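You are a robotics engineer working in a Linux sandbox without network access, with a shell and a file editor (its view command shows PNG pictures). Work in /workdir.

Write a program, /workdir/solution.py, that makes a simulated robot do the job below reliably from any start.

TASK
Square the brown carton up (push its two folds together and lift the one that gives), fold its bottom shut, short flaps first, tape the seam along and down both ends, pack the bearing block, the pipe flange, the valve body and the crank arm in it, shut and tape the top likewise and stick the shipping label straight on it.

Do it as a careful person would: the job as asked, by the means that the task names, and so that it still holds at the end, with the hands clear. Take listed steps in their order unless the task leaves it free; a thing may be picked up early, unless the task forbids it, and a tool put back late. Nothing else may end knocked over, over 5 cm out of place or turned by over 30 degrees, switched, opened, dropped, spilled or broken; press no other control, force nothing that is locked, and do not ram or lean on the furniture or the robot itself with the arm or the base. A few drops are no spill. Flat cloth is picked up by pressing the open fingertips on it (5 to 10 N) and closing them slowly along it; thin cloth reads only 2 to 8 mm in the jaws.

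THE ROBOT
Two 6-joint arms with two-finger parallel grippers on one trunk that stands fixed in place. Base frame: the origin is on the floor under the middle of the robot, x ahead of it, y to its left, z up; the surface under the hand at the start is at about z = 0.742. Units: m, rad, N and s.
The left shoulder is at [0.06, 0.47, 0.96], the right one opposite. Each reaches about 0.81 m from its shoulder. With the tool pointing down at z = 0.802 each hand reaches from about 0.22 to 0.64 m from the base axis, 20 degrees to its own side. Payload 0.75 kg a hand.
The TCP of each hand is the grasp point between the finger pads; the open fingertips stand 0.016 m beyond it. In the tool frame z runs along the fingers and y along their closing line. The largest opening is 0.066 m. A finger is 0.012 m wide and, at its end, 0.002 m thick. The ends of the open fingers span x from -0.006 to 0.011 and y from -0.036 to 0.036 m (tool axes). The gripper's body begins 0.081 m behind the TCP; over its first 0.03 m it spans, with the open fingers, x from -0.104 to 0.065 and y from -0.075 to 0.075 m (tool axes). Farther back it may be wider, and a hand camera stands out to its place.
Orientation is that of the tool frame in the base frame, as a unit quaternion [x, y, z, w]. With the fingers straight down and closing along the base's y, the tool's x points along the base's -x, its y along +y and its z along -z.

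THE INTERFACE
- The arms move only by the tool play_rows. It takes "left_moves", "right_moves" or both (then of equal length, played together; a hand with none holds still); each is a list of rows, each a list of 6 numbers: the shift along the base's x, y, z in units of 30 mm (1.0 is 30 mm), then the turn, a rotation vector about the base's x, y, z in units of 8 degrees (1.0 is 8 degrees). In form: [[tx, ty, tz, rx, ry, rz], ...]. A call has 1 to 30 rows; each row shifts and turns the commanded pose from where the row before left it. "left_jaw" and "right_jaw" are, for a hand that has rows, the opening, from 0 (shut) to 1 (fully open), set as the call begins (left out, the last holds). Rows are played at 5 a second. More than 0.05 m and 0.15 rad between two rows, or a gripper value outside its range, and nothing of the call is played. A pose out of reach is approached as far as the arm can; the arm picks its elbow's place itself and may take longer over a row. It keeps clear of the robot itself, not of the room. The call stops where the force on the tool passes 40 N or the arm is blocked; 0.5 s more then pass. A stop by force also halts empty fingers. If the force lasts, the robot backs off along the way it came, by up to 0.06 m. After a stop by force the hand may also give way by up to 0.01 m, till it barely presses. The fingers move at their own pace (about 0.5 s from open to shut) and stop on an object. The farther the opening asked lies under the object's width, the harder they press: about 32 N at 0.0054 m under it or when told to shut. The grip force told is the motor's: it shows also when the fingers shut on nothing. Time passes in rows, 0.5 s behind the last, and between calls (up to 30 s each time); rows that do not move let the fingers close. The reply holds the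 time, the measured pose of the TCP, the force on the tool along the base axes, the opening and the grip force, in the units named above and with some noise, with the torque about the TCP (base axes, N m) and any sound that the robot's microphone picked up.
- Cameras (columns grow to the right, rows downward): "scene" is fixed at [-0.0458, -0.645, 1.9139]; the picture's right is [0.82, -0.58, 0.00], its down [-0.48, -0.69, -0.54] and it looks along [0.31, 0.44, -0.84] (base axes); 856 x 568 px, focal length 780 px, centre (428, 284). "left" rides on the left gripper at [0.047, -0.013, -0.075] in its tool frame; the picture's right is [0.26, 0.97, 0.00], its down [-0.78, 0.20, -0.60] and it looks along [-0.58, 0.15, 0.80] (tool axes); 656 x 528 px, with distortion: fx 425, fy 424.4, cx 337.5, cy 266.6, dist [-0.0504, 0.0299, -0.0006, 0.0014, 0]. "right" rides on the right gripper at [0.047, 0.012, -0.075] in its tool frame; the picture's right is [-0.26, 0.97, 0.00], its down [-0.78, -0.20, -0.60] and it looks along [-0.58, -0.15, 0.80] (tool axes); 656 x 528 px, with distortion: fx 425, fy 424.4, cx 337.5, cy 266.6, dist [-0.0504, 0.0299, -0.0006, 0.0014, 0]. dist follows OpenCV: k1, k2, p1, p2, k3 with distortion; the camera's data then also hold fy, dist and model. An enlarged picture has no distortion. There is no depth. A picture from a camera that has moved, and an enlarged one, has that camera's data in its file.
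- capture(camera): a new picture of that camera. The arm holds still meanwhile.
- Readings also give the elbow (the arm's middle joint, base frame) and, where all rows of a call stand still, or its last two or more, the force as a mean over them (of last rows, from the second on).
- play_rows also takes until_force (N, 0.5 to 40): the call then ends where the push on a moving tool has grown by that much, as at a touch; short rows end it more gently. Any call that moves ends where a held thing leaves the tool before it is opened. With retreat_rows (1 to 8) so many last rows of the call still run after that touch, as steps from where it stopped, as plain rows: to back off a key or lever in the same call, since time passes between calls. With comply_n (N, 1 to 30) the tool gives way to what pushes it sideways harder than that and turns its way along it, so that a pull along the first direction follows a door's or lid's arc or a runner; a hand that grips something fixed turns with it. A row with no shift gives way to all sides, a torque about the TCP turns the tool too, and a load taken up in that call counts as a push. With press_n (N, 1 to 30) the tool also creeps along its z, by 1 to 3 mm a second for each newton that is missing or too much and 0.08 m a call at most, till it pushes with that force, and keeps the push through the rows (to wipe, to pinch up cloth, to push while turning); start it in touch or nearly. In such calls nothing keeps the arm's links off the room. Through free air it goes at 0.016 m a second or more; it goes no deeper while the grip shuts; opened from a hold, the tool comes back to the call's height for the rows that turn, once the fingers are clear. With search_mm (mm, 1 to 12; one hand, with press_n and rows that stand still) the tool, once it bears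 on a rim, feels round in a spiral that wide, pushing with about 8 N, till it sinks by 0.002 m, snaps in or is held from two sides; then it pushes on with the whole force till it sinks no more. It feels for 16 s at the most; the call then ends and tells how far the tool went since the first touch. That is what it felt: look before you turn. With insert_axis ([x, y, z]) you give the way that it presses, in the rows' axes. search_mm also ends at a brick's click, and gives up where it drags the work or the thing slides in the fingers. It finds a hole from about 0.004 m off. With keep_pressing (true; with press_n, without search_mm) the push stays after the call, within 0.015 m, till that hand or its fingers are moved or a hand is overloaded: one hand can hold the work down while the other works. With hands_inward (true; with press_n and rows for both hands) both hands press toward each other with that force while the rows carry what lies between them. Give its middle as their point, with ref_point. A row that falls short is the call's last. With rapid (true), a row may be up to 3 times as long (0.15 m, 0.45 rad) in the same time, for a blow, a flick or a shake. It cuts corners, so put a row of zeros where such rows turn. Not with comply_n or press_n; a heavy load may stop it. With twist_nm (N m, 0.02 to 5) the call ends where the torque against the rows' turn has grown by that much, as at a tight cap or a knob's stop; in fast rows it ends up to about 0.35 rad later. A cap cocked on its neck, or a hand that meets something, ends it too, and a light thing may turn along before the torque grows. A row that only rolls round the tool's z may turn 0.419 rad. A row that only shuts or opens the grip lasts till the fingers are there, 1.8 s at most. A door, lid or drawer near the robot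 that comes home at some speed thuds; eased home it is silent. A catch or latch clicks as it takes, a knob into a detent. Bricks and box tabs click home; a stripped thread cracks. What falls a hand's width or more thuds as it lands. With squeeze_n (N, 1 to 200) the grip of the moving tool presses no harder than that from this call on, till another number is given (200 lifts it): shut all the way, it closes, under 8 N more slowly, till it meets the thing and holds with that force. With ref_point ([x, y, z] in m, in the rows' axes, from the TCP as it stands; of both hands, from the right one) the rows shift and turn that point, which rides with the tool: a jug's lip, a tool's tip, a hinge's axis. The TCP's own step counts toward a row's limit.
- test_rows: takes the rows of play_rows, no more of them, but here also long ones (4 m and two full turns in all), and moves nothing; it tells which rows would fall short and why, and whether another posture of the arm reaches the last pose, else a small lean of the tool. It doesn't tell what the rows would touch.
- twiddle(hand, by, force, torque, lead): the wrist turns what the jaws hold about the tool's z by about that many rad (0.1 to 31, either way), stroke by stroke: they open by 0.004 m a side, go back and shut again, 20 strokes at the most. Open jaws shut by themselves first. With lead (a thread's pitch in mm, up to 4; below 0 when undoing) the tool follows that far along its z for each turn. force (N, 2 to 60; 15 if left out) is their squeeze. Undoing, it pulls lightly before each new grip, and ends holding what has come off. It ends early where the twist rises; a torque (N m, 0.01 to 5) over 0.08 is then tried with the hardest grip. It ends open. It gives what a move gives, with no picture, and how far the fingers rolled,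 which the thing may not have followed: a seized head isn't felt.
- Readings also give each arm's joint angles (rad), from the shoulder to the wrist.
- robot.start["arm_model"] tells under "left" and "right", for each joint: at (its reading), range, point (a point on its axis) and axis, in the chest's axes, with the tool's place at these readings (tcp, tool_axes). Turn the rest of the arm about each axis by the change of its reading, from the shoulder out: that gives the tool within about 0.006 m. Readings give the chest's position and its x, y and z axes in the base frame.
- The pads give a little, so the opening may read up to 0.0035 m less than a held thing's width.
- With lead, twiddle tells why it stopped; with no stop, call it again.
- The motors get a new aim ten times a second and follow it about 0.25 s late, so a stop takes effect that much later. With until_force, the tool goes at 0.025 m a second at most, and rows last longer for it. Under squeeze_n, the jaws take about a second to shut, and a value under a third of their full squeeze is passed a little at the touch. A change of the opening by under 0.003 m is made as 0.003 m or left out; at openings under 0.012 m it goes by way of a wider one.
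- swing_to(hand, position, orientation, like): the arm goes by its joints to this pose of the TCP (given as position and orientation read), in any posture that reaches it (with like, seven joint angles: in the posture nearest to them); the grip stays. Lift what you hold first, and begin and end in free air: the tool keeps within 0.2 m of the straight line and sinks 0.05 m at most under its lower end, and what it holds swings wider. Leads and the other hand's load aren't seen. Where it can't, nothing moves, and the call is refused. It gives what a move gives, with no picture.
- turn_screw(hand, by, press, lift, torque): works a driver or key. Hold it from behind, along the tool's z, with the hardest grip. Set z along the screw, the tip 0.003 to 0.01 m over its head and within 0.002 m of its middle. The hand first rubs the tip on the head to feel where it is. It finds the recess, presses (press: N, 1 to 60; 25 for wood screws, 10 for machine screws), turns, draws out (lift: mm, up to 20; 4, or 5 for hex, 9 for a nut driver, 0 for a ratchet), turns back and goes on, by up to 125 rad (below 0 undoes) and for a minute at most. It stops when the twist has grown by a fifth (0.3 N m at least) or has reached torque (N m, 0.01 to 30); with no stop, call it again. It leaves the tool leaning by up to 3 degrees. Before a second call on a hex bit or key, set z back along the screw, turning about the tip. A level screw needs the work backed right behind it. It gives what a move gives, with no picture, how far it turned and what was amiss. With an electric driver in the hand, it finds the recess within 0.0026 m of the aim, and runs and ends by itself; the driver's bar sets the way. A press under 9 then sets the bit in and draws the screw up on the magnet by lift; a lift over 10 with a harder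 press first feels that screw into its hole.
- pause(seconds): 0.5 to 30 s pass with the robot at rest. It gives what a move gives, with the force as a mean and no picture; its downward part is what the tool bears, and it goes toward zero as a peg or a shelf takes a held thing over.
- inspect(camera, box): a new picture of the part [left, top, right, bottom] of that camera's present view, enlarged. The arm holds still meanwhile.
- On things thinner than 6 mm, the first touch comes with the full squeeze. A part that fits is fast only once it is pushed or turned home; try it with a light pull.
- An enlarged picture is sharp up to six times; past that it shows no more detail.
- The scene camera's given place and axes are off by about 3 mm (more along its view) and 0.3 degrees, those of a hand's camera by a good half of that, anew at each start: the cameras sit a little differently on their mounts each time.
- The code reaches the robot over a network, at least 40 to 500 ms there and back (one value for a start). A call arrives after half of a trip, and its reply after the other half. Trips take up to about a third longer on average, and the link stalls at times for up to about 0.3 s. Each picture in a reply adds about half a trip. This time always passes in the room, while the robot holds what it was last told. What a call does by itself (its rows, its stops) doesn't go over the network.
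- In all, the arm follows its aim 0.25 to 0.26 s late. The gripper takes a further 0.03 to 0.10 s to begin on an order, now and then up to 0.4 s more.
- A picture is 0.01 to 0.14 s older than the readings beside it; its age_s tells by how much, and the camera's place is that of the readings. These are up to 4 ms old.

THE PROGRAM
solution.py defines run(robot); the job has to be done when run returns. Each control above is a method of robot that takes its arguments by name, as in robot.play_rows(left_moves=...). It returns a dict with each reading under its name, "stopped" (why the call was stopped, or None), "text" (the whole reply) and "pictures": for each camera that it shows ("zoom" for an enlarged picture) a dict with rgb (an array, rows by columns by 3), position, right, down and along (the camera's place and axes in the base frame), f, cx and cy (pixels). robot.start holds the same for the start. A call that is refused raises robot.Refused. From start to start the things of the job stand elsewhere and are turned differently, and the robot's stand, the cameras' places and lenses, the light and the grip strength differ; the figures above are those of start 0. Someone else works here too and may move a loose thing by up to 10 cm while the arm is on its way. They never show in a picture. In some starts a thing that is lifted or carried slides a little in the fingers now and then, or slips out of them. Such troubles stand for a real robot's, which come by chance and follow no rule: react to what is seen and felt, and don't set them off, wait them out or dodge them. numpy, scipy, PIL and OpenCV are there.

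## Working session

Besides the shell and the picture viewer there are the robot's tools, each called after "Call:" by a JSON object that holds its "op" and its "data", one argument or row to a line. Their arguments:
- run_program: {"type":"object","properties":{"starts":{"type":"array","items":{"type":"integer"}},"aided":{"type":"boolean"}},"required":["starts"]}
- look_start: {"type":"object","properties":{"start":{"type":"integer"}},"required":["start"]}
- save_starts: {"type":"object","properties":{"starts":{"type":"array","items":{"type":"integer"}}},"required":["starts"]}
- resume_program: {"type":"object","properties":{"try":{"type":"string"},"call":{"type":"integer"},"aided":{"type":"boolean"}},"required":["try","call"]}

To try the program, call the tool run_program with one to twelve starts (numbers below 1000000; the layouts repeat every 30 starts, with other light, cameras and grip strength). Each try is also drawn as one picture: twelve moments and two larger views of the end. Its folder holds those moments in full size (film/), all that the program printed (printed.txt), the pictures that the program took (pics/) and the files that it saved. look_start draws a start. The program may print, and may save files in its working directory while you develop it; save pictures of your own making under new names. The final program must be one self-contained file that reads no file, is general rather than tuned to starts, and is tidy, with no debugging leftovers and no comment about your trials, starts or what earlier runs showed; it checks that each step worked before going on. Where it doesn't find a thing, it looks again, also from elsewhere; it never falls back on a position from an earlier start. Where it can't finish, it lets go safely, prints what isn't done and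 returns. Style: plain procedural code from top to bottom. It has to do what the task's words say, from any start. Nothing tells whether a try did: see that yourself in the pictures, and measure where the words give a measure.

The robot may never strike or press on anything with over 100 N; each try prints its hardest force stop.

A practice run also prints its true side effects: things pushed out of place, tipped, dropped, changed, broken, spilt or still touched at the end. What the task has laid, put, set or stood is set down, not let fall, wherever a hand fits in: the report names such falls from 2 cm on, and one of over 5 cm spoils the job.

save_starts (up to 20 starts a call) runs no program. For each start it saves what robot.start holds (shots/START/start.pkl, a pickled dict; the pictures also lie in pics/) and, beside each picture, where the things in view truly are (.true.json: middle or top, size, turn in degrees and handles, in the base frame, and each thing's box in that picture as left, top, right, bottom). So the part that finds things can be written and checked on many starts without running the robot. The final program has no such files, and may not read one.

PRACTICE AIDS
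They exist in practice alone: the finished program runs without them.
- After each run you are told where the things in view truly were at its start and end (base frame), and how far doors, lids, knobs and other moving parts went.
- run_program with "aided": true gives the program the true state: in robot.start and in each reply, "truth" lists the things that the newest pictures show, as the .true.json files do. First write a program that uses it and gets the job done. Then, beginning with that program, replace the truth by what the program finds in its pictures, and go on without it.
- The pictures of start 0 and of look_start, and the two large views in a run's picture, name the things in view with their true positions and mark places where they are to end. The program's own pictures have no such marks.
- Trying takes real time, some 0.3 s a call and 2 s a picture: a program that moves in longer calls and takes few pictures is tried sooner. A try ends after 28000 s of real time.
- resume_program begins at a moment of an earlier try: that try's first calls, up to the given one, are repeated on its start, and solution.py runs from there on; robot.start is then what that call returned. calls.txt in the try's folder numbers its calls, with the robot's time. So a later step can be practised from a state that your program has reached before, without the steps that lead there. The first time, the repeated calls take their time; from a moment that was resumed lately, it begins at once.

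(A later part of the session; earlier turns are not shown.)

```bash
cd /workdir && ls && wc -l src/*.py
```

```text
pics
runs
shots
solution.py
src
start0
tools
   273 src/carton.py
   143 src/dev.py
    44 src/dev0.py
   234 src/flaps.py
   126 src/geom.py
   344 src/gun.py
   147 src/label.py
   166 src/main.py
   465 src/motion.py
   126 src/parts.py
    44 src/seam.py
   235 src/square.py
   121 src/survey.py
   157 src/things.py
   308 src/vision.py
  2933 total
```

```bash
cd /workdir && cp -r src tools/src_113 && cat tools/build.py && cat tools/go.sh && cat src/main.py
```

```text
"""Join src/*.py into one file without the development hooks. usage: build.py [out]"""
import ast,re,sys,builtins
ORDER='geom vision motion survey carton things flaps parts gun seam label square main'.split()
HOOKS={'note','peek','show_fit','bear_note','odd_note','true_side','tape_pictures'}
def stripped(name):
    text=open(f'/workdir/src/{name}.py').read();lines=text.split('\n');drop=set()
    for n in ast.walk(ast.parse(text)):
        hook=isinstance(n,ast.Expr) and isinstance(n.value,ast.Call) and getattr(n.value.func,'id','') in HOOKS
        stub=isinstance(n,ast.FunctionDef) and n.name in HOOKS
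        local=isinstance(n,ast.ImportFrom) and n.module in ORDER
        if hook or stub or local: drop|=set(range(n.lineno-1,n.end_lineno))
    return '\n'.join(l for k,l in enumerate(lines) if k not in drop and not l.endswith('# dev')).strip('\n')
head=open('/workdir/src/HEAD.txt').read()
text=re.sub(r'\n{4,}','\n\n\n',head+'\n\n\n'.join(stripped(n) for n in ORDER))+'\n'
tree=ast.parse(text)
used={n.id for n in ast.walk(tree) if isinstance(n,ast.Name) and isinstance(n.ctx,ast.Load)}
top=[]
for n in tree.body:
    if isinstance(n,(ast.FunctionDef,ast.ClassDef)): top.append(n.name)
    elif isinstance(n,ast.Assign): top+=[t.id for x in n.targets for t in ast.walk(x) if isinstance(t,ast.Name)]
    elif isinstance(n,(ast.Import,ast.ImportFrom)): top+=[a.asname or a.name for a in n.names]
print('unused:',[t for t in top if t not in used and t!='run'],'twice:',sorted({t for t in top if top.count(t)>1}))
for f in tree.body:
    if isinstance(f,ast.FunctionDef):
        st={n.id for n in ast.walk(f) if isinstance(n,ast.Name) and isinstance(n.ctx,ast.Store)}|{n.arg for n in ast.walk(f) if isinstance(n,ast.arg)}|{n.name for n in ast.walk(f) if isinstance(n,(ast.FunctionDef,ast.ExceptHandler)) and n is not f and n.name}
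        ld={n.id for n in ast.walk(f) if isinstance(n,ast.Name) and isinstance(n.ctx,ast.Load)}
        if st-ld-{'_'}: print('  idle in',f.name,sorted(st-ld-{'_'}))
        un=ld-st-set(top)-set(dir(builtins))
        if un: print('  UNDEFINED in',f.name,un)
        sh=(st&set(top))
        if sh: print('  shadows in',f.name,sorted(sh))
out=sys.argv[1] if len(sys.argv)>1 else '/workdir/solution.py'
open(out,'w').write(text);print(text.count('\n'),'lines, longest',max(map(len,text.split('\n'))))
#!/bin/bash
# usage: [P=1] go.sh [run tag] [last] : write the dev driver
cd /workdir
if [ -n "$2" ]; then A="first='$2',run='$1',"; grep "== saved $2 " runs/$1/log.txt; fi
[ -n "$3" ] && A="${A}last='$3',"
[ -n "$P" ] && A="${A}pics=True,"
cat > solution.py <<EOT
import sys; sys.path[:0]=['/workdir/src','/workdir/tools']
from main import *
from dev import *
hook()
def run(robot):
    drive(robot,STEPS,$A)
EOT
python3 -c "import solution"
from square import *

# ---------------------------------------------------------------- the job


def working_place(S, stance, y, yaw):
    """The standing carton as near to the robot as the bench's edge allows."""
    flaps = {key: SHUT for key in FLAP_KEYS[4:] if stance == "upright"}
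    return carton_state(stance, max(0.36, S["mat"][0] - 0.072), y, yaw * DEG, flaps=flaps)


def bring_to(S, y, yaw, within):
    """Slide the carton to its working place, unless it stands near enough."""
    for _ in range(3):
        box = S["box"]
        goal = box | {"place": working_place(S, box["stance"], y, yaw)["place"]}
        if np.all(np.abs(box["place"] - goal["place"]) < within):
            return
        attempt(S, shift_carton, box, goal)
        find_carton(S, goal, box)


def keep_in_reach(S):
    if S["box"]["stance"] == "upright":
        bring_to(S, -0.03, 64, (0.028, 0.03, 9 * DEG))
    else:
        bring_to(S, -0.06, 62, (0.04, 0.04, 13 * DEG))


def long_angles(box):
    return [flap_angle(box, wall) for wall in LONG_FLAP.values()]


def with_long_flaps(box, *pairs):
    return [with_flaps(with_flaps(box, left, "back"), right, "front") for left, right in pairs]


def look_round(S):
    S["box"] = lying_box(survey(S), FLAT_FOLD)
    missing = scan(S, SHAPES)
    if missing:
        raise Trouble("the %s can't be found" % missing[0])
    S["gun's place"] = S["things"]["tape gun"]
    find_carton(S, S["box"], fold_spread=0.01)


def stand_bottom_up(S):
    for _ in range(3):
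        box, goal = S["box"], working_place(S, "bottom up", -0.06, 62)
        attempt(S, stand_on_end, box, goal)
        if find_carton(S, goal | {"fold": box["fold"]}, box, loose=UPPER_FLAPS)["stance"] == "bottom up":
            return
    raise Trouble("the carton doesn't stand on end")


def shut_short_flaps(S):
    for _ in range(4):
        keep_in_reach(S)
        box = S["box"]
        felt = attempt(S, fold_short_flaps, box)
        box = find_carton(S, *(with_flaps(with_flaps(box, left, "left"), right, "right") for left in (86, 0) for right in (86, 0)), loose=UPPER_FLAPS)
        if felt and min(flap_angle(box, hand) for hand in HANDS) > 40:
            S["box"] = with_flaps(box, 86, *HANDS)
            return
    raise Trouble("the short flaps don't stay in")


def shut_long_flaps(S):
    """Ends with the left hand holding both flaps down."""
    for _ in range(5):
        keep_in_reach(S)
        box = S["box"]
        if min(long_angles(box)) < -15:
            attempt(S, swing_long_flaps, box, 32)
        elif attempt(S, hold_long_flaps if min(long_angles(box)) > 68 else fold_long_flaps, box):
            held = find_carton(S, *with_long_flaps(box, (90, 90), (90, 35), (35, 90), (15, 15)), hands=["right"], loose=UPPER_FLAPS[::2])
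            peek(S, "long")
            if min(long_angles(held)) > 70:
                return
            withdraw(S, "left")
        find_carton(S, *with_long_flaps(box | {"place": S["box"]["place"]}, (5, 5), (35, 35), (60, 60), (5, 35), (35, 5)), box, loose=UPPER_FLAPS[::2])
    raise Trouble("the long flaps don't shut")


def put_gun_back(S):
    for _ in range(4):
        if S["grip"] is None:
            attempt(S, straighten_gun)
            return
        attempt(S, lay_gun_down)
    raise Trouble("the tape gun can't be laid down")


def shut_and_tape(S):
    for passes in range(3):
        shut_long_flaps(S)
        box = S["box"]
        if attempt(S, take_gun):
            attempt(S, lay_tape, box)
        put_gun_back(S)
        box = find_carton(S, *with_long_flaps(box, (90, 90), (60, 60), (35, 35)), loose=UPPER_FLAPS[::2])
        peek(S, "taped")
        if min(long_angles(box)) > 68:
            box = S["box"] = with_flaps(box, 90, *WALLS)
            shown = tape_shown(box, S["views"] + [end_view(S, box, end) for end in (-1, 1)])
            if 0 not in (shown[1:-1] if passes else shown):
                return
    raise Trouble("the seam isn't taped from end to end")


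def turn_upright(S):
    for _ in range(3):
        bring_to(S, -0.06, 66, (0.03, 0.025, 7 * DEG))
        box, goal = S["box"], working_place(S, "upright", -0.06, 66)
        attempt(S, turn_over, box, goal)
        unturned = box | {"place": find_carton(S, goal, loose=UPPER_FLAPS)["place"]}
        if np.nansum(tape_shown(unturned, S["views"])[3:-3]) < 6:
            return
        S["box"] = unturned
    raise Trouble("the carton isn't turned over")


def open_for_packing(S):
    """The long flaps are bent outward, to make room for the hands."""
    bring_to(S, -0.02, 63, (0.012, 0.012, 5 * DEG))
    for _ in range(3):
        box = S["box"]
        attempt(S, swing_long_flaps, box, -80)
        if max(long_angles(find_carton(S, *with_long_flaps(box, (-40, -40), (-10, -10)), loose=UPPER_FLAPS))) < -20:
            return
    raise Trouble("the long flaps don't stay open")


def pack_parts(S):
    for name in PARTS:
        keep_in_reach(S)
        pack(S, name)


STEPS = [("finding the things", look_round), ("squaring the carton", square_up), ("standing it on end", stand_bottom_up),
         ("folding the bottom's short flaps", shut_short_flaps), ("shutting and taping the bottom", shut_and_tape),
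         ("turning the carton over", turn_upright), ("opening its top", open_for_packing), ("packing the parts", pack_parts),
         ("folding the top's short flaps", shut_short_flaps), ("shutting and taping the top", shut_and_tape), ("sticking the label on", stick_label)]


def clear_hands(S):
    back_off(S)
    if S["grip"] is not None:
        lay_gun_down(S)
    travel(S, parked("left"), parked("right"), floor=0.98, jaws={hand: JAW for hand in HANDS})


def run(robot):
    S = begin(robot)
    for k, (_, step) in enumerate(STEPS):
        try:
            step(S)
        except (Trouble, robot.Refused) as trouble:
            print("Giving up, since %s. Not done: %s." % (trouble, ", ".join(what for what, _ in STEPS[k:])))
            break
    else:
        print("The carton is packed, taped and labelled.")
    try:
        attempt(S, clear_hands)
    except (Trouble, robot.Refused) as trouble:
        print("The hands aren't parked, since %s." % trouble)
```

```bash
cd /workdir && python3 tools/build.py && cat src/HEAD.txt src/geom.py src/vision.py
```

```text
unused: [] twice: []
  shadows in finger_solids ['tip', 'width']
  shadows in camera_pose ['tool']
  shadows in fit_outlines ['chain']
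  shadows in robot_solids ['tool', 'width']
  idle in survey ['score']
  idle in stand_on_end ['score']
  shadows in shape ['colour']
  shadows in search_thing ['slopes']
  idle in plan_short_flaps ['score']
  idle in plan_long_flaps ['score']
  idle in swing_long_flaps ['score']
  idle in plan_packing ['score']
  idle in end_view ['score']
  idle in take_label ['score']
  idle in square_up ['score']
2638 lines, longest 184
"""Square a flat carton up, shut and tape its bottom, pack four parts, shut and tape its top and label it.

The program calibrates its cameras and joints on the flat carton, finds each thing by fitting its outline to the
pictures, and leads the soft joints by what they bear. S is a dict that holds the robot and all that is known.
Lengths are in metres, angles in radians unless named degrees, and poses are 4 x 4 matrices in the base frame.
"""
import numpy as np
import cv2
from scipy.spatial.transform import Rotation

HANDS = ("left", "right")
SIDE = {"left": 1.0, "right": -1.0}
EX, EY, EZ = np.eye(3)
DEG = np.pi / 180
TABLE_Z = 0.740
MAT_Z = 0.742


def vec(*a):
    return np.array(a, float)


def unit(v):
    return np.asarray(v, float) / max(np.linalg.norm(v), 1e-12)


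def rot(v):
    return cv2.Rodrigues(np.asarray(v, float).reshape(3, 1))[0]


def rotvec(R):
    return Rotation.from_matrix(R).as_rotvec()


def wrap(a):
    return (a + np.pi) % (2 * np.pi) - np.pi


def pose(p=(0, 0, 0), R=None):
    T = np.eye(4)
    T[:3, 3] = p
    if R is not None:
        T[:3, :3] = R
    return T


def inv(T):
    return pose(-T[:3, :3].T @ T[:3, 3], T[:3, :3].T)


def at(T, p):
    return np.asarray(p, float) @ T[:3, :3].T + T[:3, 3]


def shifted(T, d):
    return pose(T[:3, 3] + d, T[:3, :3])


def turned(T, v, about):
    R = rot(v)
    return pose(about + R @ (T[:3, 3] - about), R @ T[:3, :3])


def blend(A, B, s):
    return pose(A[:3, 3] + s * (B[:3, 3] - A[:3, 3]), rot(s * rotvec(B[:3, :3] @ A[:3, :3].T)) @ A[:3, :3])


def gap(A, B):
    return np.linalg.norm(A[:3, 3] - B[:3, 3]), np.linalg.norm(rotvec(B[:3, :3] @ A[:3, :3].T))


def axes(z, y):
    """Tool axes with the fingers along z and their closing line as near to y as can be."""
    z = unit(z)
    x = unit(np.cross(y, z))
    return np.column_stack([x, np.cross(z, x), z])


# ---------------------------------------------------------------- arm model

UPPER_ARM, FOREARM, HAND_LENGTH, ELBOW_OFFSET = 0.3058, 0.300, 0.1997, 0.1959
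JOINT_LOW = vec(-3.054, -1.815, 0.035, -3.054, -1.833, -3.054)
JOINT_HIGH = vec(3.054, 1.222, 3.107, 3.054, 2.199, 3.054)


def shoulder(hand):
    return vec(0.06, 0.47 * SIDE[hand], 0.96)


def ry(a):
    c, s = np.cos(a), np.sin(a)
    return np.array([[c, 0, s], [0, 1, 0], [-s, 0, c]])


def rz(a):
    c, s = np.cos(a), np.sin(a)
    return np.array([[c, -s, 0], [s, c, 0], [0, 0, 1]])


def arm_chain(hand, q):
    """Tool pose, and a point and the axis of each joint, for six joint angles."""
    s = -SIDE[hand]
    R0 = rz(s * q[0])
    base = shoulder(hand)
    elbow = base + R0 @ ry(q[1] + ELBOW_OFFSET)[:, 2] * UPPER_ARM
    R2 = R0 @ ry(q[1] + q[2])
    wrist = elbow + R2[:, 2] * FOREARM
    R3 = R2 @ rz(s * q[3])
    R5 = R3 @ ry(q[4]) @ rz(s * q[5])
    points = np.array([base, base, elbow, wrist, wrist, wrist])
    dirs = np.array([s * EZ, R0[:, 1], R0[:, 1], s * R2[:, 2], R3[:, 1], s * R5[:, 2]])
    return pose(wrist + R5[:, 2] * HAND_LENGTH, R5), points, dirs


def arm_solutions(hand, T):
    """The elbow-up joint angles for a tool pose, wrist bent down first; none where it is out of reach."""
    s = -SIDE[hand]
    w = T[:3, 3] - T[:3, 2] * HAND_LENGTH - shoulder(hand)
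    r, d = np.hypot(w[0], w[1]), np.linalg.norm(w)
    if d >= UPPER_ARM + FOREARM or d < 0.05:
        return []
    bend = np.arccos((d * d - UPPER_ARM ** 2 - FOREARM ** 2) / (2 * UPPER_ARM * FOREARM))
    upper = np.arctan2(r, w[2]) - np.arctan2(FOREARM * np.sin(bend), UPPER_ARM + FOREARM * np.cos(bend))
    yaw = np.arctan2(w[1], w[0])
    M = (rz(yaw) @ ry(upper + bend)).T @ T[:3, :3]
    a, b, c = np.arctan2(M[1, 2], M[0, 2]), np.arccos(np.clip(M[2, 2], -1, 1)), np.arctan2(M[2, 1], -M[2, 0])
    first = [s * yaw, upper - ELBOW_OFFSET, bend + ELBOW_OFFSET]
    return [vec(*first, s * a, b, s * c)]


def reach(hand, T):
    return np.linalg.norm(T[:3, 3] - T[:3, 2] * HAND_LENGTH - shoulder(hand))
from geom import *

# ---------------------------------------------------------------- pictures

# The calibration: shift and turn of the scene camera, then for each arm six joint offsets and its camera's shift and turn.
ERRORS_AT = {"left": 6, "right": 18}
ARM_SPREAD = np.concatenate([vec(0.8, 0.5, 0.6, 2.5, 2.0, 2.5) * DEG, np.full(3, 0.002), np.full(3, 0.2 * DEG)])
ERRORS_SPREAD = np.concatenate([np.full(3, 0.004), np.full(3, 0.3 * DEG), ARM_SPREAD, ARM_SPREAD])
BOX_CORNERS = np.array([[i, j, k] for i in (0, 1) for j in (0, 1) for k in (0, 1)], float)
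BOX_EDGES = [(a, a + b) for a in range(8) for b in (1, 2, 4) if not a & b]


def block(low, high):
    return np.asarray(low, float) + BOX_CORNERS * (np.asarray(high, float) - low)


def make_view(S, camera, picture, reply):
    """A picture without distortion, with its camera's true pose and a mask of what the robot hides."""
    rgb = picture["rgb"]
    f, cx, cy = float(picture["f"]), float(picture["cx"]), float(picture["cy"])
    if "dist" in picture:
        K = np.array([[f, 0, cx], [0, picture["fy"], cy], [0, 0, 1]])
        rgb = cv2.undistort(rgb, K, np.asarray(picture["dist"], float), None,
                            np.array([[f, 0, cx], [0, f, cy], [0, 0, 1]]))
    u, _, vt = np.linalg.svd(np.column_stack([picture["right"], picture["down"], picture["along"]]))
    soft = cv2.GaussianBlur(rgb.astype(np.float32), (0, 0), 0.7)
    log = np.log(soft + 6)
    view = {"camera": camera, "rgb": rgb, "soft": soft, "f": f, "c": vec(cx, cy), "read": pose(picture["position"], u @ vt),
            "red": log[..., 0] - log[..., 1], "blue": log[..., 2] - log[..., 1], "light": log[..., 1],
            "jitter": np.repeat([0.001, 0.004], 3)}
    if camera == "scene":
        view["jitter"] = np.repeat([0.0005, 0.0008], 3) if S["scene known"] else ERRORS_SPREAD[:6]
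    else:
        view["joints"] = read_joints(reply, camera)
    view["T"] = camera_pose(view, S["errors"])[0]
    hidden = np.zeros(rgb.shape[:2], np.uint8)
    for hand in HANDS:
        k = ERRORS_AT[hand]
        solids = robot_solids(hand, read_joints(reply, hand) + S["errors"][k:k + 6], reply[hand + "_grip_width"])
        for solid in solids[:2] if hand == camera else solids:
            paint(hidden, view, solid)
    view["hidden"] = cv2.dilate(hidden, np.ones((9, 9), np.uint8))
    return view


def read_joints(reply, hand):
    return np.delete(np.array(reply[hand + "_joint angles"], float), 2)


def project(view, points, T=None):
    T = view["T"] if T is None else T
    q = (np.asarray(points, float) - T[:3, 3]) @ T[:3, :3]
    return q[..., :2] / np.maximum(q[..., 2:], 0.005) * view["f"] + view["c"]


def paint(mask, view, points, T=None, value=1):
    """Fill the outline of a convex solid, cut off just in front of the camera."""
    T = view["T"] if T is None else T
    depth = (points - T[:3, 3]) @ T[:3, 2] - 0.012
    if depth.max() <= 0:
        return
    if depth.min() < 0:
        a, b, da, db = points[depth > 0], points[depth <= 0], depth[depth > 0], depth[depth <= 0]
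        share = (da[:, None] / (da[:, None] - db[None]))[..., None]
        points = np.vstack([a, (a[:, None] + share * (b[None] - a[:, None])).reshape(-1, 3)])
    uv = np.clip(project(view, points, T), -30000, 30000)
    cv2.fillConvexPoly(mask, cv2.convexHull(np.round(uv * 8).astype(np.int32)), value, cv2.LINE_8, 3)


def sample(image, uv):
    uv = np.asarray(uv, np.float32)
    flat = uv.reshape(-1, 1, 2)
    parts = [cv2.remap(image, flat[i:i + 30000], None, cv2.INTER_LINEAR, borderMode=cv2.BORDER_REPLICATE)
             for i in range(0, len(flat), 30000)]
    return np.concatenate(parts).reshape(uv.shape[:-1] + image.shape[2:])


def ramp(x, low, high):
    return np.clip((x - low) / (high - low), 0, 1).astype(np.float32)


def colour(view, name):
    if name not in view:
        r, b = view["red"], view["blue"]
        if name == "card":
            view[name] = ramp(r - b, 0.18, 0.42) * ramp(r, 0.0, 0.1)
        elif name == "not bench":
            view[name] = ramp(r, -0.32, -0.12)
        elif name == "pale":
            view[name] = np.log(view["soft"].min(2) + 6)
    return view[name]


def finger_solids(width):
    solids = []
    for s in (1, -1):
        tip = block((-0.002, -0.001, 0.017), (0.011, 0.004, 0.017))[::2]
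        root = block((-0.020, -0.001, -0.060), (0.028, 0.028, -0.060))[::2]
        solids.append((np.vstack([tip, root]) + vec(0, width / 2, 0)) * vec(1, s, 1))
    return solids


def outline_samples(view, T, solids, spacing):
    """Points on the outline of a set of blocks: corner numbers, the share between them and the outward normal."""
    h, w = view["hidden"].shape
    mask = np.zeros((h, w), np.uint8)
    for solid in solids:
        paint(mask, view, solid, T)
    corners = solids.reshape(-1, 3)
    ahead = (corners - T[:3, 3]) @ T[:3, 2] > 0.02
    uv = project(view, corners, T)
    found = []
    for k in range(len(solids)):
        own = uv[8 * k:8 * k + 8]
        for a, b in BOX_EDGES:
            d = own[b] - own[a]
            length = np.hypot(*d)
            if length < spacing or not (ahead[8 * k + a] and ahead[8 * k + b]):
                continue
            n = vec(d[1], -d[0]) / length
            off = ((own - own[a]) @ n)[ahead[8 * k:8 * k + 8]]
            if off.max() > 1e-3:
                if off.min() < -1e-3:
                    continue
                n = -n
            count = min(int(length / spacing), 200)
            share = (np.arange(count) + 0.5) / count
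            found.append(np.column_stack([np.full(count, 8 * k + a), np.full(count, 8 * k + b), share, np.tile(n, (count, 1))]))
    if not found:
        return np.zeros((0, 5))
    s = np.vstack(found)
    p = project(view, edge_points(corners, s), T)
    keep = (p[:, 0] > 4) & (p[:, 0] < w - 5) & (p[:, 1] > 4) & (p[:, 1] < h - 5)
    s, p = s[keep], p[keep]
    keep = np.ones(len(s), bool)
    for step in (1.8, 3.5):
        q = np.round(p + step * s[:, 3:]).astype(int)
        keep &= mask[q[:, 1], q[:, 0]] == 0
    q = np.round(p).astype(int)
    return s[keep & (view["hidden"][q[:, 1], q[:, 0]] == 0)]


def line_samples(view, T, lines, spacing):
    """The same for lines that run anticlockwise round a face that is turned to the camera."""
    h, w = view["hidden"].shape
    d = np.diff(project(view, lines, T), axis=1)[:, 0]
    length = np.hypot(*d.T) + 1e-9
    counts = np.clip(np.round(length / spacing), 1, 100).astype(int)
    k = np.repeat(np.arange(len(lines)), counts)
    share = np.concatenate([(np.arange(count) + 0.5) / count for count in counts])
    s = np.column_stack([2 * k, 2 * k + 1, share, -d[k, 1] / length[k], d[k, 0] / length[k]])
    p = project(view, edge_points(lines.reshape(-1, 3), s), T)
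    keep = (p[:, 0] > 4) & (p[:, 0] < w - 5) & (p[:, 1] > 4) & (p[:, 1] < h - 5)
    q = np.round(p[keep]).astype(int)
    return s[keep][view["hidden"][q[:, 1], q[:, 0]] == 0]


def edge_points(corners, s):
    a, b = corners[s[:, 0].astype(int)], corners[s[:, 1].astype(int)]
    return a + s[:, 2:3] * (b - a)


def find_edges(view, name, p, n, span):
    """Along each normal, the offset of the nearest clear step from the colour to anything else, and its strength."""
    steps = np.arange(-int(span) - 3, int(span) + 3.01, 1.0)
    line = p[:, None] + steps[None, :, None] * n[:, None]
    score = sample(colour(view, name), line)
    hidden = sample(view["hidden"].astype(np.float32), line)
    fall = (score[:, :-6] + score[:, 1:-5] + score[:, 2:-4] - score[:, 4:-2] - score[:, 5:-1] - score[:, 6:]) / 3
    fall *= (hidden[:, :-6] + hidden[:, 6:]) < 0.01
    best = np.argmax(fall * (1 - 0.35 * np.abs(steps[3:-3]) / span), 1)
    strength = fall[np.arange(len(p)), best]
    offset = steps[3:-3][best]
    fine = np.arange(-3, 3.01, 0.5)
    rgb = sample(view["soft"], p[:, None] + (offset[:, None] + fine)[..., None] * n[:, None])
    slope = np.linalg.norm(rgb[:, 2:] - rgb[:, :-2], axis=2) ** 3 + 1e-6
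    return offset + (slope @ fine[1:-1]) / slope.sum(1), strength


def camera_pose(view, errors):
    """Where the camera truly is, and how each calibration number shifts and turns it."""
    J = np.zeros((6, len(errors)))
    if view["camera"] == "scene":
        J[:, :6] = np.eye(6)
        T = view["read"]
        return pose(T[:3, 3] + errors[:3], rot(errors[3:6]) @ T[:3, :3]), J
    hand, k = view["camera"], ERRORS_AT[view["camera"]]
    tool, points, dirs = arm_chain(hand, view["joints"] + errors[k:k + 6])
    mount = inv(arm_chain(hand, view["joints"])[0]) @ view["read"]
    T = tool @ pose(mount[:3, 3] + errors[k + 6:k + 9], rot(errors[k + 9:k + 12]) @ mount[:3, :3])
    J[:3, k:k + 6] = np.cross(dirs, T[:3, 3] - points).T
    J[3:, k:k + 6] = dirs.T
    J[:3, k + 6:k + 9] = J[3:, k + 9:k + 12] = tool[:3, :3]
    return T, J


def fit_outlines(S, model, start, sigma, views, spans=(24, 14, 8, 5, 4), spacing=6, learn=False):
    """Fit the numbers of a model to the outlines seen in the views; model(x) is a list of (colour, blocks or lines).

    Returns the numbers, their spread and, for each view, the count of outline points and of those that agree
    with the picture. With learn, the calibration is fitted along with the model and kept."""
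    start, sigma = np.asarray(start, float), np.asarray(sigma, float)
    n, m = len(start), len(S["errors"]) if learn else 0
    centre = np.concatenate([start, S["errors"][:m], np.zeros(6 * len(views))])
    prior = np.diag(np.concatenate([sigma, np.ones(m)] + [v["jitter"] for v in views]) ** -2.0)
    prior[n:n + m, n:n + m] = np.linalg.inv(S["errors cov"])[:m, :m]
    z, H, counts = centre.copy(), prior, np.zeros((len(views), 2), int)
    for span in spans:
        groups = model(z[:n])
        nudged = [model(z[:n] + 1e-3 * sigma * e) for e in np.eye(n)]
        rows, misses, trusts, owners = [], [], [], []
        for i, view in enumerate(views):
            T, chain = camera_pose(view, z[n:n + m] if learn else S["errors"])
            own = slice(n + m + 6 * i, n + m + 6 * i + 6)
            T = view["T"] = pose(T[:3, 3] + z[own][:3], rot(z[own][3:]) @ T[:3, :3])
            for g, (name, solids) in enumerate(groups):
                s = (line_samples if solids.shape[1] == 2 else outline_samples)(view, T, solids, spacing)
                if not len(s):
                    continue
                X = edge_points(solids.reshape(-1, 3), s)
                p, normal = project(view, X), s[:, 3:]
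                offset, strength = find_edges(view, name, p, normal, span * max(1.0, view["f"] / 1100))
                depth = (X - T[:3, 3]) @ T[:3, 2]
                slope = np.column_stack([normal * view["f"], -np.sum(normal * (p - view["c"]), 1)]) / depth[:, None] @ T[:3, :3].T
                J = np.zeros((len(s), len(z)))
                for k in range(n):
                    J[:, k] = np.sum(slope * (edge_points(nudged[k][g][1].reshape(-1, 3), s) - X), 1) / (1e-3 * sigma[k])
                J[:, own] = -np.hstack([slope, np.cross(X - T[:3, 3], slope)])
                J[:, n:n + m] = J[:, own] @ chain[:, :m]
                coarse = max(1.0, view["f"] / 1100)
                rows.append(J / coarse)
                misses.append(-offset / coarse)
                trusts.append(ramp(strength, 0.2, 0.5))
                owners.append(np.full(len(s), i))
        if not rows:
            break
        J, r, trust, owner = np.vstack(rows), np.concatenate(misses), np.concatenate(trusts), np.concatenate(owners)
        step = np.zeros(len(z))
        for scale in np.maximum(span / vec(1.5, 2.5, 3.5, 4.5), 0.8):
            weight = trust / (1 + ((r + J @ step) / scale) ** 2) ** 2 / (4 * scale ** 2)
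            H = J.T @ (weight[:, None] * J) + prior
            step = -np.linalg.solve(H, J.T @ (weight * r) + prior @ (z - centre))
        z = z + step
        good = (np.abs(r + J @ step) < 2.0) & (trust > 0.3)
        counts = np.array([[np.sum(owner == i), np.sum(good[owner == i])] for i in range(len(views))])
    cov = np.linalg.inv(H)
    if learn:
        S["errors"], S["errors cov"] = z[n:n + m], cov[n:n + m, n:n + m]
    return z[:n], np.sqrt(np.diag(cov)[:n]), counts


def ground_map(view, image, z, xs, ys):
    """An image of the view laid on the level z, and where that level is seen."""
    X, Y = np.meshgrid(xs, ys, indexing="ij")
    points = np.stack([X, Y, np.full_like(X, z)], -1)
    uv = project(view, points).astype(np.float32)
    seen = cv2.remap(1 - view["hidden"], uv, None, cv2.INTER_NEAREST) > 0
    seen &= (points - view["T"][:3, 3]) @ view["T"][:3, 2] > 0.03
    return cv2.remap(image, uv, None, cv2.INTER_LINEAR), seen


def robot_solids(hand, q, width):
    """Rough blocks round an arm, for telling which parts of a picture it hides."""
    tool, points, dirs = arm_chain(hand, q)
    solids = [at(tool, s) for s in finger_solids(width)]
    solids.append(at(tool, block((-0.045, -0.078, -0.125), (0.045, 0.078, -0.058))))
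    solids.append(at(tool, block((-0.125, -0.030, -0.150), (0.070, 0.035, -0.060))))
    solids.append(at(tool, block((-0.050, -0.045, -0.230), (0.045, 0.045, -0.110))))
    for a, b in ((points[1], points[2]), (points[2], points[3])):
        solids.append(at(pose(a, axes(b - a, dirs[1])), block((-0.06, -0.05, -0.04), (0.045, 0.05, np.linalg.norm(b - a) + 0.02))))
    solids.append(shoulder(hand) + block((-0.10, -0.10, -0.13), (0.10, 0.10, 0.03)))
    return solids


# ---------------------------------------------------------------- the carton

LENGTH, WIDTH, BOARD, FLAP = 0.220, 0.150, 0.0035, 0.0764
HALF_LONG, HALF_SHORT = 0.0506, 0.0468
WALLS = ("front", "right", "back", "left")


def wall_frames(fold):
    """Frames on the walls' inner faces: x along the wall, y towards the top flaps, z into the carton.

    The carton's own frame lies in the middle of the front wall's inner face."""
    frames, T = {}, pose((-LENGTH / 2, 0, 0))
    for k, wall in enumerate(WALLS):
        size = WIDTH if k % 2 else LENGTH
        frames[wall] = T @ pose((size / 2, 0, 0))
        T = T @ pose((size, 0, 0), ry(-(np.pi - fold if k % 2 else fold)))
    return frames


def flap_frame(frames, wall, end, angle):
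    """Frame on a flap's crease, with end * y running out to its tip; end is -1 for the bottom, 1 for the top."""
    half = HALF_SHORT if wall in ("left", "right") else HALF_LONG
    return frames[wall] @ pose((0, end * half, -BOARD / 2), rot(EX * end * angle))


def carton_solids(T, fold, flaps):
    frames, solids = wall_frames(fold), []
    for k, wall in enumerate(WALLS):
        size, half = (WIDTH / 2, HALF_SHORT) if k % 2 else (LENGTH / 2, HALF_LONG)
        solids.append(at(T @ frames[wall], block((-size, -half, -BOARD), (size, half, 0))))
        for end in (-1, 1):
            solids.append(at(T @ flap_frame(frames, wall, end, flaps.get((wall, end), 0.0)),
                             block((-size + 0.0025, 0, -BOARD / 2), (size - 0.0025, end * FLAP, BOARD / 2))))
    return np.array(solids)
```

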